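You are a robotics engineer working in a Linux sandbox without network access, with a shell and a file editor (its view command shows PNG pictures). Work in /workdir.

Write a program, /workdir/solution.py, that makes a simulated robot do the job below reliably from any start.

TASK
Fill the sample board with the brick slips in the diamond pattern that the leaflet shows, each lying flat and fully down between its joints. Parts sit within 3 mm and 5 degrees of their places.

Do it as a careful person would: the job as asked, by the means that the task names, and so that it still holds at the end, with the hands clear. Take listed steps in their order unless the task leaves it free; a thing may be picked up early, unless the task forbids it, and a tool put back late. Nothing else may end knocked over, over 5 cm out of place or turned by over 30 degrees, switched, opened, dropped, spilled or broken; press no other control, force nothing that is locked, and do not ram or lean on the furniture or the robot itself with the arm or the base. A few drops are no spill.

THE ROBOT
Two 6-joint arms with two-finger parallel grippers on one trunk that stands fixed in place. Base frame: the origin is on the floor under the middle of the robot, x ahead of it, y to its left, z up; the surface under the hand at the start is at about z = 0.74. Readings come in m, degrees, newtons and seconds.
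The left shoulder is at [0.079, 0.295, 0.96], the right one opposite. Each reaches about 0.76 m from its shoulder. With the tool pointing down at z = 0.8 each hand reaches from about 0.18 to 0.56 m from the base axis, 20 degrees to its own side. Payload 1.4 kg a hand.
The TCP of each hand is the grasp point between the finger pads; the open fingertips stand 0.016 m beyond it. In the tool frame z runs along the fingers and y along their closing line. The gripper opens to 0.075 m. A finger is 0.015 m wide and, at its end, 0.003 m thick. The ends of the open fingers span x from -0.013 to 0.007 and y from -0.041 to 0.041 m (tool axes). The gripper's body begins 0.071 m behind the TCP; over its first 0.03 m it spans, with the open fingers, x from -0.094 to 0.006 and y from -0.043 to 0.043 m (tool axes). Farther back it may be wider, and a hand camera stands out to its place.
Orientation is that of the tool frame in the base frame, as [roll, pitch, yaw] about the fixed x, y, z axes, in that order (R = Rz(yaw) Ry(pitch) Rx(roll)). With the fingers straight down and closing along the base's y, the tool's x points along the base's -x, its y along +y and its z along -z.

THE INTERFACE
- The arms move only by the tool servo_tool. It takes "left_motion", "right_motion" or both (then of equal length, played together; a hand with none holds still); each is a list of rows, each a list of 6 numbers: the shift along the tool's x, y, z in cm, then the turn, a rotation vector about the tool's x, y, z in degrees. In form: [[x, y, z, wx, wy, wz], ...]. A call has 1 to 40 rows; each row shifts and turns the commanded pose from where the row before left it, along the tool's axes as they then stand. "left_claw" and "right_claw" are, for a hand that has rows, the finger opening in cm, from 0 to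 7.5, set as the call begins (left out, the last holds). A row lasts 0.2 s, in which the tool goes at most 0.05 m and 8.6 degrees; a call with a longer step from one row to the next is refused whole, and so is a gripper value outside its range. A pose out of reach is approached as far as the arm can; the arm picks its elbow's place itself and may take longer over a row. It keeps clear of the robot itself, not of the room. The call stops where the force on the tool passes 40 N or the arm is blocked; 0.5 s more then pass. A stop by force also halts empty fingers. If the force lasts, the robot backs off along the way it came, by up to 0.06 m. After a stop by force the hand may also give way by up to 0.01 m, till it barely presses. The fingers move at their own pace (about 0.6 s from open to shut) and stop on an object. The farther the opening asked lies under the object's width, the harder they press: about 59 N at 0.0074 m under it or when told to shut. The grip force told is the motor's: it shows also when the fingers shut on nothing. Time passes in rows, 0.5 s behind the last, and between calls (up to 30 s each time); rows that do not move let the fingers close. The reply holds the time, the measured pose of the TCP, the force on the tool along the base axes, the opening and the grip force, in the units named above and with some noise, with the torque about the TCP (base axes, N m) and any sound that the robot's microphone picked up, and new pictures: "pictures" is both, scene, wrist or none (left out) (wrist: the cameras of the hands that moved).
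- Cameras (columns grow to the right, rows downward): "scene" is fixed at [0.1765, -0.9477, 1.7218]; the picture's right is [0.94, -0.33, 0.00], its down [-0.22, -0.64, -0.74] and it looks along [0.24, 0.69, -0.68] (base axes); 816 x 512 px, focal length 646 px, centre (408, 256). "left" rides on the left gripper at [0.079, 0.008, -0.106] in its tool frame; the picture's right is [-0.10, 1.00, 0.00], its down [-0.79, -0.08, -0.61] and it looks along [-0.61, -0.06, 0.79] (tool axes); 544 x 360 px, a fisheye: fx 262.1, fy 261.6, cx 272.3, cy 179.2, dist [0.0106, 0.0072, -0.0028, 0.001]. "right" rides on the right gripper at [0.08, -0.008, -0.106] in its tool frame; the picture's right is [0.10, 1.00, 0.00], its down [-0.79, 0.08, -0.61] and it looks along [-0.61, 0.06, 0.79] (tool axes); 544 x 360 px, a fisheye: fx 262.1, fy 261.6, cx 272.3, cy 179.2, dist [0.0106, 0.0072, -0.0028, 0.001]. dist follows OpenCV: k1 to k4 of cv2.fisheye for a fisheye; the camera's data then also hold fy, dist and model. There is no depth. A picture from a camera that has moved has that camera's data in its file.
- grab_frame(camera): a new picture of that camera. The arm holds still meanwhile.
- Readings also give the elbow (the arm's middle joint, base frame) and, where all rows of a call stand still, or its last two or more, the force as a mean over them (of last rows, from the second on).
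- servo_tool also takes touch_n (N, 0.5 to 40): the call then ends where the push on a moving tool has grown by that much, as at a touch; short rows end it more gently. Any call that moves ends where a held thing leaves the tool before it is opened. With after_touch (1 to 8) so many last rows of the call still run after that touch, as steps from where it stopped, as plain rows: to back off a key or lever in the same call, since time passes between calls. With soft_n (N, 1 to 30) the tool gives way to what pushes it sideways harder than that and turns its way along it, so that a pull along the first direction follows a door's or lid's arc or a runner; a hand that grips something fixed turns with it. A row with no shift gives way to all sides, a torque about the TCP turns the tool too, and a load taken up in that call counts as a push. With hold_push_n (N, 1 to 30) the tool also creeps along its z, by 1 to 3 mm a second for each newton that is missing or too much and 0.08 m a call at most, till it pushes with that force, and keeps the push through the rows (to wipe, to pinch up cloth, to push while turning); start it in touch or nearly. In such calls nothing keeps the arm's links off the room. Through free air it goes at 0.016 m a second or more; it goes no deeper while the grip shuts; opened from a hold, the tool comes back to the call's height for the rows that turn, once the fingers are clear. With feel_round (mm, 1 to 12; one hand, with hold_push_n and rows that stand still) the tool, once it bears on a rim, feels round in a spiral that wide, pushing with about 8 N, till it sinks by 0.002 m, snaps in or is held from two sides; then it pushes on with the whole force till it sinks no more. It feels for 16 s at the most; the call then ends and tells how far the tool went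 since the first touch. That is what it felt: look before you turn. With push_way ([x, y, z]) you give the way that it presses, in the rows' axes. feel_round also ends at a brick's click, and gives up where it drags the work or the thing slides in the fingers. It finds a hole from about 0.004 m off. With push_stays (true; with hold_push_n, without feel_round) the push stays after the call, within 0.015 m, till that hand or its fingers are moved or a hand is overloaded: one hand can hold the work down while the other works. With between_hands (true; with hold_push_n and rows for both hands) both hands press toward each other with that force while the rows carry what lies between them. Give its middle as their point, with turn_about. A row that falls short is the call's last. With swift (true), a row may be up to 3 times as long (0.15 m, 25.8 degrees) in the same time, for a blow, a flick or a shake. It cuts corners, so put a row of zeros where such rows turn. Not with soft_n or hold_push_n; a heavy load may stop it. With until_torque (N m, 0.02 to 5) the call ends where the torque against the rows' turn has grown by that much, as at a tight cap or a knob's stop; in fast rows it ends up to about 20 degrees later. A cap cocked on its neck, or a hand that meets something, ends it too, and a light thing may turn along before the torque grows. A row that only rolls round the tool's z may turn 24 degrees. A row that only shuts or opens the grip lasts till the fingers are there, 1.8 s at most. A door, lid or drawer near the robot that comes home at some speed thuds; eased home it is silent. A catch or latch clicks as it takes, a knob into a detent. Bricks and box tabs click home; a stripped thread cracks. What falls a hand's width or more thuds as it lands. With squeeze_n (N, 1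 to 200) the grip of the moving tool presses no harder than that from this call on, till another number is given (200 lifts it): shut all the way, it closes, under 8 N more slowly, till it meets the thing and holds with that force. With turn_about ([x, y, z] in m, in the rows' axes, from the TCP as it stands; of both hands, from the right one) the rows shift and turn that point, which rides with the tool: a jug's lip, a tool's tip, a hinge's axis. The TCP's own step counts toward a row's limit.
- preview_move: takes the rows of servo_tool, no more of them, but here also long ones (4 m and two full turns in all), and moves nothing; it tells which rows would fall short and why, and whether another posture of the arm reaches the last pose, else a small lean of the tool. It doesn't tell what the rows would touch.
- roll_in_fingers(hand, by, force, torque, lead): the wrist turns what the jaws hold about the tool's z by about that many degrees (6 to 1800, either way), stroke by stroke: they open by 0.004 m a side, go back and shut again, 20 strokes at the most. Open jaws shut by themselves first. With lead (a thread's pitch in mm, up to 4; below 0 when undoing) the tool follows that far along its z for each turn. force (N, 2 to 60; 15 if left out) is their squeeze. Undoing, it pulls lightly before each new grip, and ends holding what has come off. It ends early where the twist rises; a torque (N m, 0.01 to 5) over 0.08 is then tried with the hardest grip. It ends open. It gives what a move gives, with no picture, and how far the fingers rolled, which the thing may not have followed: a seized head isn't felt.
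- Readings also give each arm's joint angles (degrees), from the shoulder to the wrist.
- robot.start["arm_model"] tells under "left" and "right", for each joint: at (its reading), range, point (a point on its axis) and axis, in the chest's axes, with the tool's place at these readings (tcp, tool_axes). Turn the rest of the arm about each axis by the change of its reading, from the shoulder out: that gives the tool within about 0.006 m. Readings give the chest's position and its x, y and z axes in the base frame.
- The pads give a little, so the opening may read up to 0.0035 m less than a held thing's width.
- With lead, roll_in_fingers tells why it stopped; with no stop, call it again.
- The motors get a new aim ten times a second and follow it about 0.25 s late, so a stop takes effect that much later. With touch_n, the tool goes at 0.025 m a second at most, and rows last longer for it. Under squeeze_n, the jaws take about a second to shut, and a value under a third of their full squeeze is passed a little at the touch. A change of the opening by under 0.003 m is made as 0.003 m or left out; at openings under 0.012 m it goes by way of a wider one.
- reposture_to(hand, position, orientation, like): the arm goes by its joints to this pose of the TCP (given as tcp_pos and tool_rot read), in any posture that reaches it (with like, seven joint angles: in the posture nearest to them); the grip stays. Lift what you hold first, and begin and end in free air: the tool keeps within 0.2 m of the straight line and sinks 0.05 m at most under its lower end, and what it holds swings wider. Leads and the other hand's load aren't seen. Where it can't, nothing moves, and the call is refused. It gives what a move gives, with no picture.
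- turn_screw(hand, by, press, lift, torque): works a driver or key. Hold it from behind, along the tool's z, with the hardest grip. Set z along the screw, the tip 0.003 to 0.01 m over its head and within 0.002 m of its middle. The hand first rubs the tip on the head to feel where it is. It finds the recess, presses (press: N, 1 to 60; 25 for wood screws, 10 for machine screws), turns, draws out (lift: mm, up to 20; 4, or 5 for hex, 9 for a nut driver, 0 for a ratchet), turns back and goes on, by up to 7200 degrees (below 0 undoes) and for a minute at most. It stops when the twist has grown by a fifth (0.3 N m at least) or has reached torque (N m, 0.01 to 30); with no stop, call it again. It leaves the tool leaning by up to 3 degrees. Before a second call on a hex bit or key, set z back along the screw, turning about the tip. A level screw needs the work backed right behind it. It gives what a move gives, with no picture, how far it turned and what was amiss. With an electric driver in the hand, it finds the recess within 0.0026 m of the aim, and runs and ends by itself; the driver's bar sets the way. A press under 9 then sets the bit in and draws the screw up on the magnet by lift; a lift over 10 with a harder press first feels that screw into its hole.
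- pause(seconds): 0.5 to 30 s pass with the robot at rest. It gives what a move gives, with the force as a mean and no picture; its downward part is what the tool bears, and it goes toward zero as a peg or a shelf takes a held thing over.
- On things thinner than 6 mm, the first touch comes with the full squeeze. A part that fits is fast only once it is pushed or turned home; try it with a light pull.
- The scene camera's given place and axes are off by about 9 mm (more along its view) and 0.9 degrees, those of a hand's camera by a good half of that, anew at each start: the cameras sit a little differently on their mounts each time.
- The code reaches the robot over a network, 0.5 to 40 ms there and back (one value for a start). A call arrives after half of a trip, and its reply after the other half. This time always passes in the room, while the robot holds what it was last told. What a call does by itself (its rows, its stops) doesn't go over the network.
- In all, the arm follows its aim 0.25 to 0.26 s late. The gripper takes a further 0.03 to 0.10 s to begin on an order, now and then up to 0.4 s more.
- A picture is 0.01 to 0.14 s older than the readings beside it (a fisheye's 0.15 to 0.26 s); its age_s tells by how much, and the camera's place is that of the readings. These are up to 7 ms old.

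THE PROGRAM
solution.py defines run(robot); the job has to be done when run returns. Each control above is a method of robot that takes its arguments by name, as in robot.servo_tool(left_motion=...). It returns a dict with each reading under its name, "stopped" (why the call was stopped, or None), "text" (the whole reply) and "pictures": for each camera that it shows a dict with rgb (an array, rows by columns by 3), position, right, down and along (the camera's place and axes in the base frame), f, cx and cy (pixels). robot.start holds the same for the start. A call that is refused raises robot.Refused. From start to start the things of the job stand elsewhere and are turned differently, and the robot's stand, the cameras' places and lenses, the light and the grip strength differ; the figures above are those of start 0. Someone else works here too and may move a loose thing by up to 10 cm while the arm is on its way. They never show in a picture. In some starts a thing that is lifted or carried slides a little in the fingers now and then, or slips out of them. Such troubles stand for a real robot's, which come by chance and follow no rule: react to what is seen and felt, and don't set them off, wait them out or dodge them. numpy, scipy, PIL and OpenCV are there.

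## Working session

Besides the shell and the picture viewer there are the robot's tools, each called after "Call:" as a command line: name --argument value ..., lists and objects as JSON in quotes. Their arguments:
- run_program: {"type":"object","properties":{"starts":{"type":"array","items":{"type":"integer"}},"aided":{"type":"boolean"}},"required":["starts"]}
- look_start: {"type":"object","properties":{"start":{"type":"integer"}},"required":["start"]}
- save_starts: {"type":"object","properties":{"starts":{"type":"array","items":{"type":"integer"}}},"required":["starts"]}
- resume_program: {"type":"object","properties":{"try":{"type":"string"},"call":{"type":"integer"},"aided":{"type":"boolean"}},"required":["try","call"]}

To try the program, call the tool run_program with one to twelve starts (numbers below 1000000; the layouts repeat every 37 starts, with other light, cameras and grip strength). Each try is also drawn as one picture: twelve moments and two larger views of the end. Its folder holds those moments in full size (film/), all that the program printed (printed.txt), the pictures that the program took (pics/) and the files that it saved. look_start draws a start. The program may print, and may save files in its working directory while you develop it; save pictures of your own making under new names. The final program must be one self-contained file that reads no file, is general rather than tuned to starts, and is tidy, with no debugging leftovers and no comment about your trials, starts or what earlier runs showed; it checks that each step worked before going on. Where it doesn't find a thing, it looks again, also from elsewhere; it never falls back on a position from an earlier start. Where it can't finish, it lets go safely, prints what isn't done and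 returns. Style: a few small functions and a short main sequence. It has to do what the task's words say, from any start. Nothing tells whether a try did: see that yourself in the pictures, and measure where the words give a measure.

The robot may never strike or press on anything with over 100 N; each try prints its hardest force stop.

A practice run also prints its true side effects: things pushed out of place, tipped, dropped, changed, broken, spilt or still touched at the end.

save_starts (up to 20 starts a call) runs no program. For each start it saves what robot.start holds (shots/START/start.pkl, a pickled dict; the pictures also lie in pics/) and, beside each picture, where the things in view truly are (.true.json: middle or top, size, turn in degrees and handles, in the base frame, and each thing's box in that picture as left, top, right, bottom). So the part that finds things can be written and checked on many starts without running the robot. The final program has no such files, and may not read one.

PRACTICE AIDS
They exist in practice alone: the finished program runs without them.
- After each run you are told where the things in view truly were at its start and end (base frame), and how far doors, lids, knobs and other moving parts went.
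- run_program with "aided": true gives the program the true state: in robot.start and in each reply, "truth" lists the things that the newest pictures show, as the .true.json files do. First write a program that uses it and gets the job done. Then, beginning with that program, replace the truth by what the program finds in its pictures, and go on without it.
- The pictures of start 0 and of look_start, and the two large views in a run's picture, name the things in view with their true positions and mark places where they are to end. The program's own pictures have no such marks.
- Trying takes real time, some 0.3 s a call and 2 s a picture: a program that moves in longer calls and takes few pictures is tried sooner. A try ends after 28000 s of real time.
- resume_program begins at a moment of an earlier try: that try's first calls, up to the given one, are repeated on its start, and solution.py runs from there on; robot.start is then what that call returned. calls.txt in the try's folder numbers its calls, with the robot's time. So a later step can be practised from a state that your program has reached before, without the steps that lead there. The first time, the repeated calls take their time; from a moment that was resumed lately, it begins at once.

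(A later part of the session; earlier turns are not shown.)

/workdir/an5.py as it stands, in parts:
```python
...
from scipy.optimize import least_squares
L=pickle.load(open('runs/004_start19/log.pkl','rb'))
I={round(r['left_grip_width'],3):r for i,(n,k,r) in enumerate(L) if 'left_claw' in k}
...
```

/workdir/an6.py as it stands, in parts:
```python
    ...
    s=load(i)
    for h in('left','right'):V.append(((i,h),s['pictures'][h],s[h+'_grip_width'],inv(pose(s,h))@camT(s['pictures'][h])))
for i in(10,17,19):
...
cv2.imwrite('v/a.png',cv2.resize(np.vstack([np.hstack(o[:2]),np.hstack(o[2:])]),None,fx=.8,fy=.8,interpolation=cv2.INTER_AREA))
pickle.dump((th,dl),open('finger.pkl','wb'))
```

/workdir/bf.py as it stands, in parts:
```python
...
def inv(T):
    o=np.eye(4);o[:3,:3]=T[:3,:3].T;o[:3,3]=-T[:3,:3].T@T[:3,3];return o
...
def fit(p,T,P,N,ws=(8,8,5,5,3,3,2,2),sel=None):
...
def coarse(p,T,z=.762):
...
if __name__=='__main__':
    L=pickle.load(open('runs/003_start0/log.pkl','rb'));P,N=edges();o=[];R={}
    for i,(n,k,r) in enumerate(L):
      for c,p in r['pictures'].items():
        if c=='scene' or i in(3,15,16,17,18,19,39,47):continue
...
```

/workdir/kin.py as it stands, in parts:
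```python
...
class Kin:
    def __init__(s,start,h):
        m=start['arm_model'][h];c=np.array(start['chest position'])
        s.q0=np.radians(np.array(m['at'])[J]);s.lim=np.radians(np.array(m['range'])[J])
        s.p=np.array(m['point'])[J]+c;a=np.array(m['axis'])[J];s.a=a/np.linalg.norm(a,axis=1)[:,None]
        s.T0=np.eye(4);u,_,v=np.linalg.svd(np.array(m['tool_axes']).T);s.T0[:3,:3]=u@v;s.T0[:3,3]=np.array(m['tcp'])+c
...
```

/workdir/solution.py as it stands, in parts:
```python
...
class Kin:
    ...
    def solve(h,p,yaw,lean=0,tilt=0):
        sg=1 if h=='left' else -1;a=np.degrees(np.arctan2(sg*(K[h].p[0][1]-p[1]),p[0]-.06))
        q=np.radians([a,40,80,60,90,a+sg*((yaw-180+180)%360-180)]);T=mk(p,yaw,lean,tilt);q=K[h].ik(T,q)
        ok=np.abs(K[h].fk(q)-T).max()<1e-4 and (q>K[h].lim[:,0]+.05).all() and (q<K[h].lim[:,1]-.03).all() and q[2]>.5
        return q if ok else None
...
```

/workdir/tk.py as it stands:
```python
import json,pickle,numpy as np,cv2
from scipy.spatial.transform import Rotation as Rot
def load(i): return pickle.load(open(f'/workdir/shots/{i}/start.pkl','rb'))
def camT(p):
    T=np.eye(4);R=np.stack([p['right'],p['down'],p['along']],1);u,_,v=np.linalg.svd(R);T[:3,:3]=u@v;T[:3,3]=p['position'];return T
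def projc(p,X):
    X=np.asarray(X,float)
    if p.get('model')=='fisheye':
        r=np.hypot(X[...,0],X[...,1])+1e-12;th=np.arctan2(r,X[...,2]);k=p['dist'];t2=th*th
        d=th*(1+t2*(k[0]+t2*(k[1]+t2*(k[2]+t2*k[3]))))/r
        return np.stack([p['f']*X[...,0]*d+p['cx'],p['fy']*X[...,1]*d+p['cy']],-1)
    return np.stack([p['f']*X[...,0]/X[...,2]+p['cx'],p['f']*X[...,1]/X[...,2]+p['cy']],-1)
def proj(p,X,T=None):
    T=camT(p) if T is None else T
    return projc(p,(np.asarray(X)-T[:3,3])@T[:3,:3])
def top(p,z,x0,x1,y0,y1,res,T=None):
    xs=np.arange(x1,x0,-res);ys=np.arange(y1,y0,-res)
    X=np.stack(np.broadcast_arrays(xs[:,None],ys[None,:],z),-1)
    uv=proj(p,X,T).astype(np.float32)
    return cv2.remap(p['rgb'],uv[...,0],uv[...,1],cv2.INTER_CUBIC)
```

View /workdir/v/a.png

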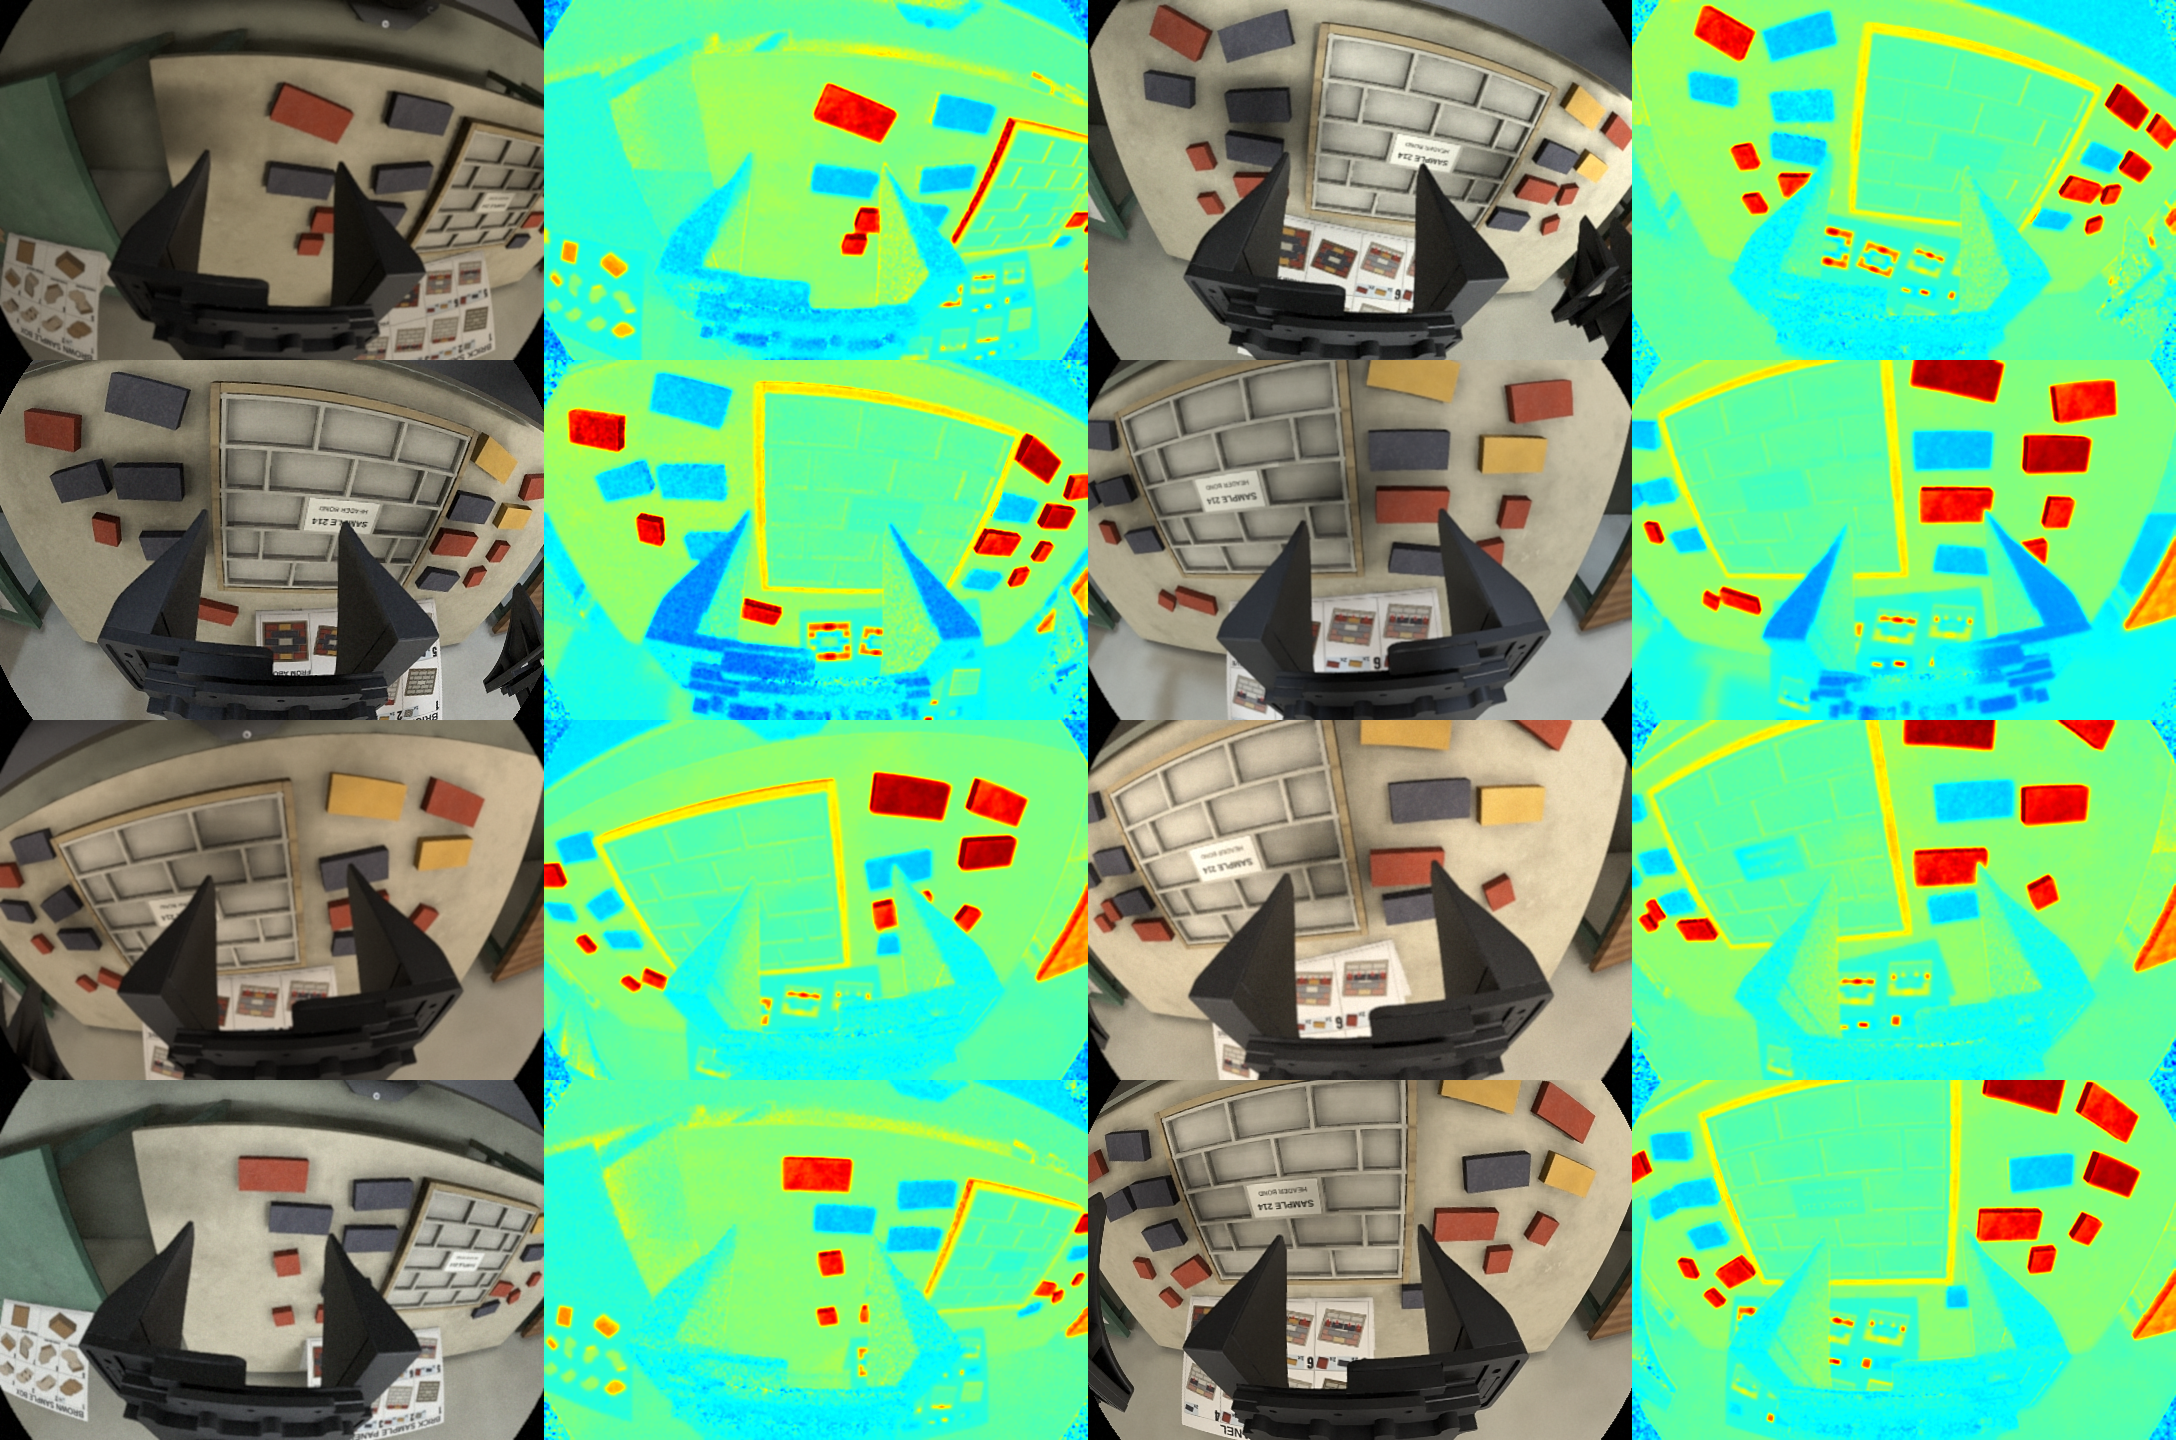

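```bash
mkdir -p /workdir/src; cd /workdir; cat > src/a_geom.py <<'E'
import itertools
from collections import namedtuple

import cv2
import numpy as np

DEG = np.pi / 180
EX, EY, EZ = np.eye(3)


# ---------------------------------------------------------------- poses

def frame(shift=(0, 0, 0), turn=(0, 0, 0)):
    """The 4 x 4 pose with this place and this rotation vector."""
    pose = np.eye(4)
    pose[:3, :3] = cv2.Rodrigues(np.array(turn, float))[0]
    pose[:3, 3] = shift
    return pose


def from_axes(axes, place):
    """The pose whose x, y and z axes lie nearest to the three given."""
    u, _, v = np.linalg.svd(np.array(axes, float).T)
    pose = frame(place)
    pose[:3, :3] = u @ v
    return pose


def invert(pose):
    back = np.eye(4)
    back[:3, :3] = pose[:3, :3].T
    back[:3, 3] = -pose[:3, 3] @ pose[:3, :3]
    return back


def apply(pose, points):
    return np.asarray(points) @ pose[:3, :3].T + pose[:3, 3]


def twist(pose):
    """Shift and rotation vector of a pose, as six numbers."""
    r = pose[:3, :3]
    axis = np.array([r[2, 1] - r[1, 2], r[0, 2] - r[2, 0], r[1, 0] - r[0, 1]]) / 2
    sine = np.linalg.norm(axis)
    return np.r_[pose[:3, 3], axis * np.arctan2(sine, (np.trace(r) - 1) / 2) / max(sine, 1e-12)]


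def shifted(pose, shift):
    return frame(shift) @ pose


def heading(pose):
    return np.arctan2(pose[1, 0], pose[0, 0])


def unit(vectors):
    return vectors / (np.linalg.norm(vectors, axis=-1, keepdims=True) + 1e-12)


def corners(half):
    return np.array(list(itertools.product((-1, 1), repeat=3))) * half
E
cat > src/b_view.py <<'E'


# ---------------------------------------------------------------- pictures and edge fitting

# Points on edges, the way along each, the way to its brighter side, and whether that side is known.
Edges = namedtuple("Edges", "points along bright signed")
# A fitted pose, its covariance, and which of the edge points were found in the picture.
Fit = namedtuple("Fit", "pose cov found edges")


def edges_of(rows):
    if not rows:
        return Edges(np.zeros((0, 3)), np.zeros((0, 3)), np.zeros((0, 3)), np.zeros(0, bool))
    return Edges(*(np.concatenate(part) for part in zip(*rows)))


def edge(points, along, bright, signed=True):
    points = np.asarray(points, float)
    return Edges(points, np.broadcast_to(along, points.shape), np.broadcast_to(bright, points.shape),
                 np.full(len(points), signed))


def some(edges, keep):
    return Edges(*(part[keep] for part in edges))


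def sample(image, pixels):
    """The image at fractional pixels, of shape (m, n, 2)."""
    pixels = pixels.astype(np.float32)
    return cv2.remap(image, pixels[..., 0], pixels[..., 1], cv2.INTER_LINEAR)


class View:
    """A picture of a hand's fisheye camera."""

    def __init__(self, picture):
        self.lens = picture
        self.image = cv2.GaussianBlur(picture["rgb"].astype(np.float32), (0, 0), 0.7)
        self.read_pose = from_axes([picture[k] for k in ("right", "down", "along")], picture["position"])
        rows, columns = self.image.shape[:2]
        v, u = np.mgrid[:rows, :columns]
        self.usable = ((np.hypot(u - picture["cx"], v - picture["cy"]) < 0.505 * columns)
                       & (u > 2) & (v > 2) & (u < columns - 3) & (v < rows - 3))

    def project(self, points):
        """Pixels of points given in the camera's frame."""
        lens = self.lens
        radius = np.hypot(points[..., 0], points[..., 1]) + 1e-12
        angle = np.arctan2(radius, points[..., 2])
        scale = angle * np.polyval(np.r_[lens["dist"][::-1], 1], angle ** 2) / radius
        return np.stack([lens["f"] * points[..., 0] * scale + lens["cx"],
                         lens["fy"] * points[..., 1] * scale + lens["cy"]], -1)

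    def lookup(self, image, points):
        """The image's values where these points of the camera's frame are seen."""
        pixels = np.rint(self.project(points)).astype(int)
        return image[np.clip(pixels[..., 1], 0, len(image) - 1), np.clip(pixels[..., 0], 0, image.shape[1] - 1)]

    def sees(self, points):
        return self.lookup(self.usable, points)

    def cover(self, solids, margin=3):
        """Rule out the pixels that show these convex solids, each given by its corners."""
        mask = np.zeros(self.usable.shape, np.uint8)
        for solid in solids:
            cv2.fillConvexPoly(mask, cv2.convexHull(np.rint(self.project(solid)).astype(np.int32)), 1)
        self.usable = self.usable & (cv2.dilate(mask, np.ones((2 * margin + 1,) * 2, np.uint8)) == 0)

    def contrasts(self, pose, edges, reach):
        """Contrast across each edge in half pixels up to `reach`, and the pixels per change of pose."""
        pixels = self.project(apply(pose, edges.points))
        slopes = np.stack([self.project(apply(pose, edges.points + 1e-5 * e)) - pixels for e in np.eye(3)], 1) / 1e-5
        along = unit(np.einsum("nk,nkc->nc", edges.along, slopes))
        across = along[:, ::-1] * (-1, 1)
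        gain = np.einsum("nkc,nc->nk", slopes, across)
        side = np.where((gain * edges.bright).sum(1) < 0, -1, 1)[:, None]
        across, gain = across * side, gain * side
        steps = np.arange(-2 * reach - 1, 2 * reach + 2) / 2
        line = pixels[:, None] + across[:, None] * steps[:, None]
        profile = sum(sample(self.image, line + along[:, None] * s) for s in (-1.5, 0, 1.5)) / 3
        change = profile[:, 2:] - profile[:, :-2]
        contrast = np.where(edges.signed[:, None], change.mean(2), np.linalg.norm(change, axis=2) / 3 ** 0.5)
        level = profile.mean((1, 2))[:, None] + 30
        return contrast / level, np.hstack([gain, np.cross(edges.points, gain)])


def search_pose(view, pose, edges, spread):
    """The change of pose, drawn from ever narrower clouds, that lays most edges on contrast."""
    rng = np.random.default_rng(0)
    reach = int(np.clip(3 * np.percentile(np.linalg.norm(view.contrasts(pose, edges, 1)[1] * spread, axis=1), 80), 4, 40))
    contrast, gain = view.contrasts(pose, edges, reach)
    strength = np.tanh(contrast / 0.1).astype(np.float32)
    index = np.arange(len(gain))
    best = np.zeros((1, 6))
    for width in (1, 0.6, 0.35, 0.2, 0.1, 0.05):
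        blurred = cv2.GaussianBlur(strength, (0, 0), sigmaX=max(0.5, 0.25 * width * reach), sigmaY=0.01)
        cloud = np.vstack([best, best[rng.integers(len(best), size=1200)] + rng.normal(size=(1200, 6)) * spread * width])
        at = np.clip(np.rint(2 * (cloud @ gain.T + reach)).astype(int), 0, 4 * reach)
        score = blurred[index, at].mean(1) - 0.002 * ((cloud / spread) ** 2).sum(1)
        best = cloud[np.argsort(-score)[:12]]
    return best[0]


def edge_offsets(view, pose, edges, reach):
    """How many pixels from its expected place each edge is seen, and whether it is seen at all."""
    contrast, gain = view.contrasts(pose, edges, reach)
    peak = np.argmax(contrast[:, 1:-1], 1) + 1
    before, top, after = (contrast[np.arange(len(peak)), peak + k] for k in (-1, 0, 1))
    offset = (peak + 0.5 * (before - after) / np.minimum(before - 2 * top + after, -1e-9)) / 2 - reach
    return offset, (top > 0.02) & (top >= before) & (top >= after), gain


def align(view, pose, visible_edges, spread, search=True):
    """Fit a model's pose in the camera's frame; `spread` is the doubt of `pose` along the model's axes."""
    guess, spread = pose, np.asarray(spread, float)
    edges = visible_edges(pose)
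    if search and len(edges.points) >= 12:
        change = search_pose(view, pose, edges, spread)
        pose = pose @ frame(change[:3], change[3:])
        edges = visible_edges(pose)
    if len(edges.points) < 12:
        return Fit(guess, np.diag(spread ** 2), np.zeros(len(edges.points), bool), edges)
    for reach in (3, 3, 2, 2, 2):
        offset, found, gain = edge_offsets(view, pose, edges, reach)
        drift, change = twist(invert(guess) @ pose), np.zeros(6)
        for _ in range(5):
            weight = found / (1 + ((offset - gain @ change) / (0.25 * reach)) ** 2)
            information = gain.T @ (gain * weight[:, None]) + np.diag(spread ** -2)
            change = np.linalg.solve(information, gain.T @ (offset * weight) - drift / spread ** 2)
        pose = pose @ frame(change[:3], change[3:])
    return Fit(pose, np.linalg.inv(information), found & (np.abs(offset - gain @ change) < 1), edges)


def support(fit):
    return fit.found.mean() if len(fit.found) else 0.0


def behind_boxes(eye, points, boxes):
    """Which points are hidden from `eye` by boxes, each given as (pose, half size)."""
    hidden = np.zeros(len(points), bool)
    for pose, half in boxes:
        start = apply(invert(pose), eye)
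        ray = apply(invert(pose), points) - start + 1e-12
        low, high = (-half - start) / ray, (half - start) / ray
        enter, leave = np.minimum(low, high).max(1), np.maximum(low, high).min(1)
        hidden |= (enter < leave) & (enter < 1) & (leave > 0)
    return hidden
E
cat > src/c_models.py <<'E'


# ---------------------------------------------------------------- the hand's shape (tool frame)

TIP = 0.016
FINGER_Z = np.array([16, 14, 8, 0, -10, -20, -35, -50, -64]) * 1e-3
FINGER_THICK = np.array([2.5, 2.75, 3.7, 5.0, 6.5, 10.1, 16.1, 22.0, 25.0]) * 1e-3
FINGER_FRONT = np.array([6.8, 6.9, 7.0, 7.2, 7.3, 7.5, 7.8, 8.1, 8.4]) * 1e-3
FINGER_BACK = np.array([-4.5, -4.9, -11.9, -19.6, -27.9, -36.0, -48.0, -60.0, -71.0]) * 1e-3
PAD_RELIEF = -0.0004 + 0.04 * (TIP - FINGER_Z)


def finger_sections(opening, side):
    """The four corners of a finger at each height, from its tip to its root."""
    inner, outer = side * (opening / 2 + PAD_RELIEF), side * (opening / 2 + FINGER_THICK)
    return np.stack([np.c_[x, y, FINGER_Z] for x, y in (
        (FINGER_FRONT, outer), (FINGER_BACK, inner), (FINGER_FRONT, inner), (FINGER_BACK, outer))], 1)


def hand_solids(opening):
    solids = [corners((0.052, 0.0125, 0.02)) + (-0.043, y, -0.081) for y in np.linspace(-0.055, 0.055, 6)]
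    for side in (-1, 1):
        sections = finger_sections(opening, side)
        solids += [np.vstack(pair) for pair in zip(sections, sections[1:])]
    return solids


def finger_outline(opening):
    """The edges at which the fingers stand dark against the table, seen from the hand's camera."""
    rows = []
    for side in (-1, 1):
        sections = finger_sections(opening, side)
        for corner, last, bright in ((0, -0.048, side * EY), (1, -0.024, -side * EY)):
            heights = np.arange(0.012, last, -0.002)
            line = np.stack([np.interp(-heights, -FINGER_Z, c) for c in sections[:, corner].T], 1)
            rows.append(edge(line, unit(np.gradient(line, axis=0)), bright))
    return edges_of(rows)


# ---------------------------------------------------------------- the board and the slips
# The board's frame lies at the middle of the label, level with the joints' tops, x away from the robot.
# A slip's frame lies at its middle, x along its course, z through its face.

COURSE, STRETCH = 0.060, 0.110
JOINT_TOP, JOINT_FOOT = 0.0025, 0.0045      # half widths of a joint, above and below its chamfer
CHAMFER, POCKET_DEPTH = 0.003, 0.010
FULL, HALF = np.array([0.050, 0.025, 0.010]), np.array([0.0225, 0.025, 0.010])
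SIZE = {"red": FULL, "yellow": FULL, "grey": FULL, "half": HALF}
LEAFLET = (("red", "yellow", "red"),
           ("half", "grey", "grey", "half"),
           ("grey", None, "grey"),
           ("half", "grey", "grey", "half"),
           ("red", "yellow", "red"))


class Pocket:
    """A place between the joints, and the kind of slip that belongs in it."""

    def __init__(self, kind, course, x, y):
        self.kind, self.course = kind, course
        self.middle = np.array([x, y, 0.0])
        self.cell = SIZE[kind][1::-1] + 0.005
        self.seat = frame((x, y, SIZE[kind][2] - POCKET_DEPTH), (0, 0, 90 * DEG))
        self.filled = False


def leaflet_pockets():
    pockets = []
    for course, kinds in enumerate(LEAFLET):
        y = 1.5 * STRETCH
        for kind in kinds:
            length = STRETCH / 2 if kind == "half" else STRETCH
            if kind:
                pockets.append(Pocket(kind, course, (2 - course) * COURSE, y - length / 2))
            y -= length
    return pockets


def pocket_edges(view, pose, pocket):
    """The edges of an empty pocket's walls that the camera can tell apart."""
    eye, rows = invert(pose)[:3, 3], []
    for axis, sign in itertools.product((0, 1), (-1, 1)):
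        out, along = sign * np.eye(3)[axis], np.eye(3)[1 - axis]
        span = pocket.cell[1 - axis] - 0.009
        centre = pocket.middle + out * pocket.cell[axis] + np.linspace(-span, span, int(span / 0.0035))[:, None] * along
        lines = [centre - out * JOINT_TOP, centre - out * JOINT_FOOT - EZ * CHAMFER,
                 centre - out * JOINT_FOOT - EZ * POCKET_DEPTH]
        distance = np.linalg.norm(centre - eye, axis=1)
        sight = unit(centre - eye)
        lean = np.arctan2(sight @ out, -sight[:, 2])
        pixels = view.lens["f"] / distance
        chamfer = pixels * ((JOINT_FOOT - JOINT_TOP) * np.cos(lean) + CHAMFER * np.sin(lean))
        wall = pixels * (POCKET_DEPTH - CHAMFER) * np.sin(lean)
        rows += [edge(lines[0][(wall < 0.7) | (chamfer > 3.5)], along, out),
                 edge(lines[1][(wall > 3) & (chamfer > 3.5)], along, out),
                 edge(lines[2][wall > 3], along, -out)]
    edges = edges_of(rows)
    mouth = edges.points + (eye - edges.points) * (-edges.points[:, 2:] / (eye[2] - edges.points[:, 2:]))
    return some(edges, (np.abs(mouth - pocket.middle)[:, :2] < pocket.cell - JOINT_TOP + 1e-4).all(1))


def box_edges(view, pose, half, step=0.004):
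    """The edges of a box that face the camera and that it can tell apart."""
    eye, rows = invert(pose)[:3, 3], []
    for axis in range(3):
        i, j = (axis + 1) % 3, (axis + 2) % 3
        span = half[axis] - 0.003
        for si, sj in itertools.product((-1, 1), repeat=2):
            points = np.zeros((int(2 * span / step) + 1, 3))
            points[:, axis], points[:, i], points[:, j] = np.linspace(-span, span, len(points)), si * half[i], sj * half[j]
            sight = np.array([si * eye[i] - half[i], sj * eye[j] - half[j]])
            widths = 2 * half[[j, i]] * sight / np.hypot(*sight) * view.lens["f"] / np.linalg.norm(eye)
            if widths.max() > 0 and not 0 < widths.min() < 2.5 and widths.max() > 2.5:
                rows.append(edge(points, np.eye(3)[axis], si * np.eye(3)[i] + sj * np.eye(3)[j], False))
    return edges_of(rows)


def in_sight(view, pose, edges, boxes=()):
    """The edges that neither the hand nor boxes hide; the boxes are given in the model's frame."""
    keep = view.sees(apply(pose, edges.points))
    return some(edges, keep & ~behind_boxes(invert(pose)[:3, 3], edges.points, boxes))
E
cat > build.sh <<'E'
#!/bin/bash
cd /workdir; cat src/[a-y]_*.py > lib.py
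E
chmod +x build.sh; ./build.sh
cat > dbg.py <<'E'
import pickle,cv2,numpy as np
from lib import *
np.set_printoptions(precision=2,suppress=True,linewidth=170)
def load(i): return pickle.load(open(f'/workdir/shots/{i}/start.pkl','rb'))
def canvas(view,s=2,gamma=.8):
    im=(255*(view.lens['rgb'][...,::-1]/255.)**gamma).astype(np.uint8)
    im[cv2.morphologyEx(view.usable.astype(np.uint8),cv2.MORPH_GRADIENT,np.ones((2,2)))>0]=(255,128,0)
    return cv2.resize(im,None,fx=s,fy=s,interpolation=cv2.INTER_CUBIC)
def dots(im,view,fit,s=2,col=(0,255,0)):
    for u,ok in zip((view.project(apply(fit.pose,fit.edges.points))+.5)*s-.5,fit.found):
        cv2.circle(im,(int(round(u[0])),int(round(u[1]))),1,col if ok else(255,0,255),-1)
    return im
def sheet(o,n=2,path='v/a.png'):
    o=list(o)
    while len(o)%n:o.append(o[0]*0)
    cv2.imwrite(path,np.vstack([np.hstack(o[r:r+n]) for r in range(0,len(o),n)]))
def m6(T):
    t=twist(T);return np.r_[t[:3]*1e3,t[3:]/DEG]
E
cat > an8.py <<'E'
from dbg import *
import bf,kin,time
_,dl=pickle.load(open('finger.pkl','rb'));PK=leaflet_pockets();OUT={};o=[]
for st,f in[(0,'runs/003_start0'),(10,'runs/004_start10'),(17,'runs/004_start17'),(19,'runs/004_start19')]:
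  L=pickle.load(open(f+'/log.pkl','rb'));B={};t0=time.time()
  for i,(n,k,r) in enumerate(L):
    for h,p in r['pictures'].items():
        if h=='scene' or n=='grab_frame' or r[h+'_grip_width']<.04:continue
        v=View(p);X=invert(kin.pose(L[0][2],h))@View(L[0][2]['pictures'][h]).read_pose;Tt=invert(X)@frame(dl[st,h][:3],dl[st,h][3:])
        v.cover([apply(Tt,s) for s in hand_solids(r[h+'_grip_width'])])
        if h not in B:B[h],_=bf.coarse(p,v.read_pose)
        ve=lambda T:in_sight(v,T,edges_of([pocket_edges(v,T,k) for k in PK]))
        F=align(v,invert(v.read_pose)@B[h],ve,[.008]*3+[2*DEG]*3);F=align(v,F.pose,ve,[.003]*3+[1*DEG]*3)
        if len(F.found)<100:continue
        if support(F)>.6:B[h]=v.read_pose@F.pose
        if st==17:print(st,i,h[0],m6(v.read_pose@F.pose),len(F.found),'%.2f'%support(F),np.sqrt(np.diag(F.cov))*([1e3]*3+[57]*3))
        if support(F)>.6:OUT.setdefault((st,h),[]).append((i,v.read_pose,F,X))
        if (st,i) in[(17,12),(17,38),(10,20),(0,9)]:o.append(dots(canvas(v),v,F))
  print(st,time.time()-t0,[len(OUT[st,h]) for h in B])
sheet(o);pickle.dump(OUT,open('cal.pkl','wb'))
E
python3 an8.py
```

```text
0 5.058605670928955 [6, 15]
10 6.045478105545044 [11, 20]
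17 0 r [426.59  48.46 787.89   3.55  -1.01   0.04] 267 0.50 [0.28 0.34 0.64 0.23 0.31 0.11]
17 0 l [430.81  59.38 752.05  -0.03   1.06   1.85] 251 0.83 [0.34 0.22 0.6  0.24 0.27 0.11]
17 4 l [426.36  45.52 752.84   0.43   1.69   1.76] 284 0.92 [0.13 0.17 0.26 0.14 0.14 0.06]
17 5 l [426.66  45.65 752.71   0.49   1.71   1.82] 251 0.94 [0.14 0.16 0.28 0.15 0.14 0.07]
17 8 l [426.65  45.83 752.8    0.41   1.66   1.85] 282 0.92 [0.13 0.16 0.26 0.14 0.14 0.07]
17 9 l [432.62  44.15 754.42  -0.01   1.81   1.99] 266 0.90 [0.18 0.25 0.28 0.14 0.12 0.09]
17 10 l [431.71  45.89 752.5    0.17  -1.12   1.77] 252 0.48 [0.24 0.23 0.48 0.23 0.3  0.1 ]
17 11 l [427.15  44.59 753.42   0.21   2.27   1.92] 416 0.94 [0.11 0.16 0.18 0.08 0.1  0.05]
17 12 l [419.79  51.1  754.48   1.03   1.76   1.95] 245 0.99 [0.13 0.2  0.27 0.14 0.13 0.07]
17 13 l [422.05  51.93 752.34   0.93   1.71   1.78] 235 0.99 [0.14 0.2  0.33 0.14 0.16 0.07]
17 14 l [427.98  46.86 751.86   0.2    2.24   2.01] 354 0.88 [0.14 0.25 0.28 0.11 0.13 0.06]
17 15 l [428.5   45.71 752.61   0.     2.05   1.76] 331 0.86 [0.17 0.22 0.3  0.1  0.13 0.08]
17 16 l [429.21  45.4  753.53   0.54   1.03   2.08] 176 0.99 [0.19 0.26 0.48 0.32 0.25 0.1 ]
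17 17 l [418.69  43.33 757.62   0.31   1.56   1.87] 333 0.92 [0.13 0.19 0.25 0.12 0.13 0.07]
17 18 l [427.9   49.73 751.59   0.55   1.59   1.72] 273 0.93 [0.15 0.15 0.3  0.18 0.13 0.07]
17 19 l [426.35  43.21 755.41   0.19   1.45   1.97] 302 0.97 [0.13 0.17 0.27 0.15 0.15 0.06]
17 20 l [420.83  56.01 754.74   0.25   1.55   1.74] 311 0.98 [0.1  0.15 0.21 0.12 0.11 0.05]
17 21 l [425.95  60.09 753.3    0.07   1.49   1.8 ] 138 0.98 [0.29 0.2  0.72 0.34 0.18 0.12]
17 22 l [427.22  54.79 754.81  -0.44   1.02   2.11] 182 0.96 [0.22 0.19 0.67 0.31 0.22 0.1 ]
17 23 l [421.53  60.64 757.18   0.38   1.15   1.57] 328 0.93 [0.14 0.15 0.2  0.12 0.11 0.07]
17 24 l [423.12  58.9  753.17  -0.02   1.67   1.91] 234 0.93 [0.19 0.16 0.4  0.21 0.14 0.08]
17 25 l [428.12  58.13 753.45  -0.31   1.23   1.79] 204 0.96 [0.21 0.19 0.48 0.23 0.14 0.09]
17 26 l [426.9   60.52 749.81   0.35   2.24   1.92] 137 0.94 [0.32 0.22 0.85 0.33 0.27 0.14]
17 29 r [457.93  55.96 802.61  -2.94  -3.39   3.75] 451 0.23 [0.27 0.47 0.34 0.19 0.18 0.14]
17 30 r [460.46  60.72 807.29  -0.99  -2.89   2.98] 429 0.26 [0.29 0.27 0.33 0.19 0.14 0.13]
17 33 r [457.34  62.84 789.22  -1.23  -2.69  -0.78] 395 0.22 [0.25 0.23 0.4  0.22 0.29 0.15]
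17 34 r [448.64  61.72 780.83   4.93   0.19  -0.05] 383 0.35 [0.23 0.15 0.3  0.2  0.15 0.09]
17 35 r [449.23  57.98 806.38   5.85  -0.28   1.04] 332 0.28 [0.48 0.25 0.53 0.22 0.22 0.13]
17 36 r [459.56  66.17 778.56   3.21   1.85  -3.58] 262 0.29 [0.54 0.7  0.76 0.3  0.26 0.24]
17 37 r [445.32  52.47 792.36   5.55  -0.74  -0.02] 384 0.35 [0.26 0.33 0.27 0.17 0.16 0.1 ]
17 38 r [434.92  73.86 783.32   3.4   -2.38  -3.85] 294 0.27 [0.34 0.44 0.59 0.21 0.21 0.17]
17 39 r [441.93  58.97 790.54   5.55  -0.21   0.19] 424 0.30 [0.2  0.27 0.33 0.19 0.15 0.11]
17 40 r [441.52  69.75 780.48   0.95  -2.62   2.5 ] 566 0.30 [0.16 0.24 0.25 0.11 0.12 0.1 ]
17 41 r [448.39  84.11 782.2    0.26   0.48   3.51] 408 0.40 [0.32 0.3  0.43 0.16 0.15 0.11]
17 42 r [446.51  66.35 788.57   5.96   0.4   -0.04] 371 0.35 [0.29 0.24 0.31 0.19 0.17 0.1 ]
17 43 r [445.34  73.87 775.93  -0.07   0.99   3.33] 321 0.34 [0.32 0.31 0.44 0.3  0.21 0.16]
17 44 r [441.16  81.61 767.58   4.22  -5.95  -0.29] 524 0.88 [0.1  0.11 0.13 0.07 0.07 0.05]
17 45 r [436.52  57.63 767.32   3.39  -6.15  -0.42] 311 0.91 [0.25 0.14 0.37 0.17 0.1  0.08]
17 46 r [431.2   66.19 774.52   4.22  -5.48  -0.  ] 275 0.94 [0.17 0.18 0.36 0.16 0.13 0.09]
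17 47 r [434.01  66.04 764.93   4.29  -5.61   0.05] 268 0.96 [0.17 0.17 0.32 0.16 0.14 0.08]
17 48 r [435.78  61.8  769.57   3.39  -6.61  -0.3 ] 203 0.97 [0.18 0.16 0.42 0.23 0.15 0.08]
17 49 r [439.49  66.96 760.81   3.96  -7.16   0.08] 266 0.99 [0.14 0.15 0.28 0.15 0.13 0.07]
17 50 r [429.21  63.53 777.4    4.21  -5.55  -0.05] 319 0.92 [0.19 0.16 0.37 0.18 0.12 0.09]
17 51 r [430.81  57.16 767.16   2.62  -6.34  -0.23] 179 0.98 [0.19 0.2  0.5  0.26 0.17 0.1 ]
17 8.014939546585083 [8, 21]
19 5.973160028457642 [22, 20]
```

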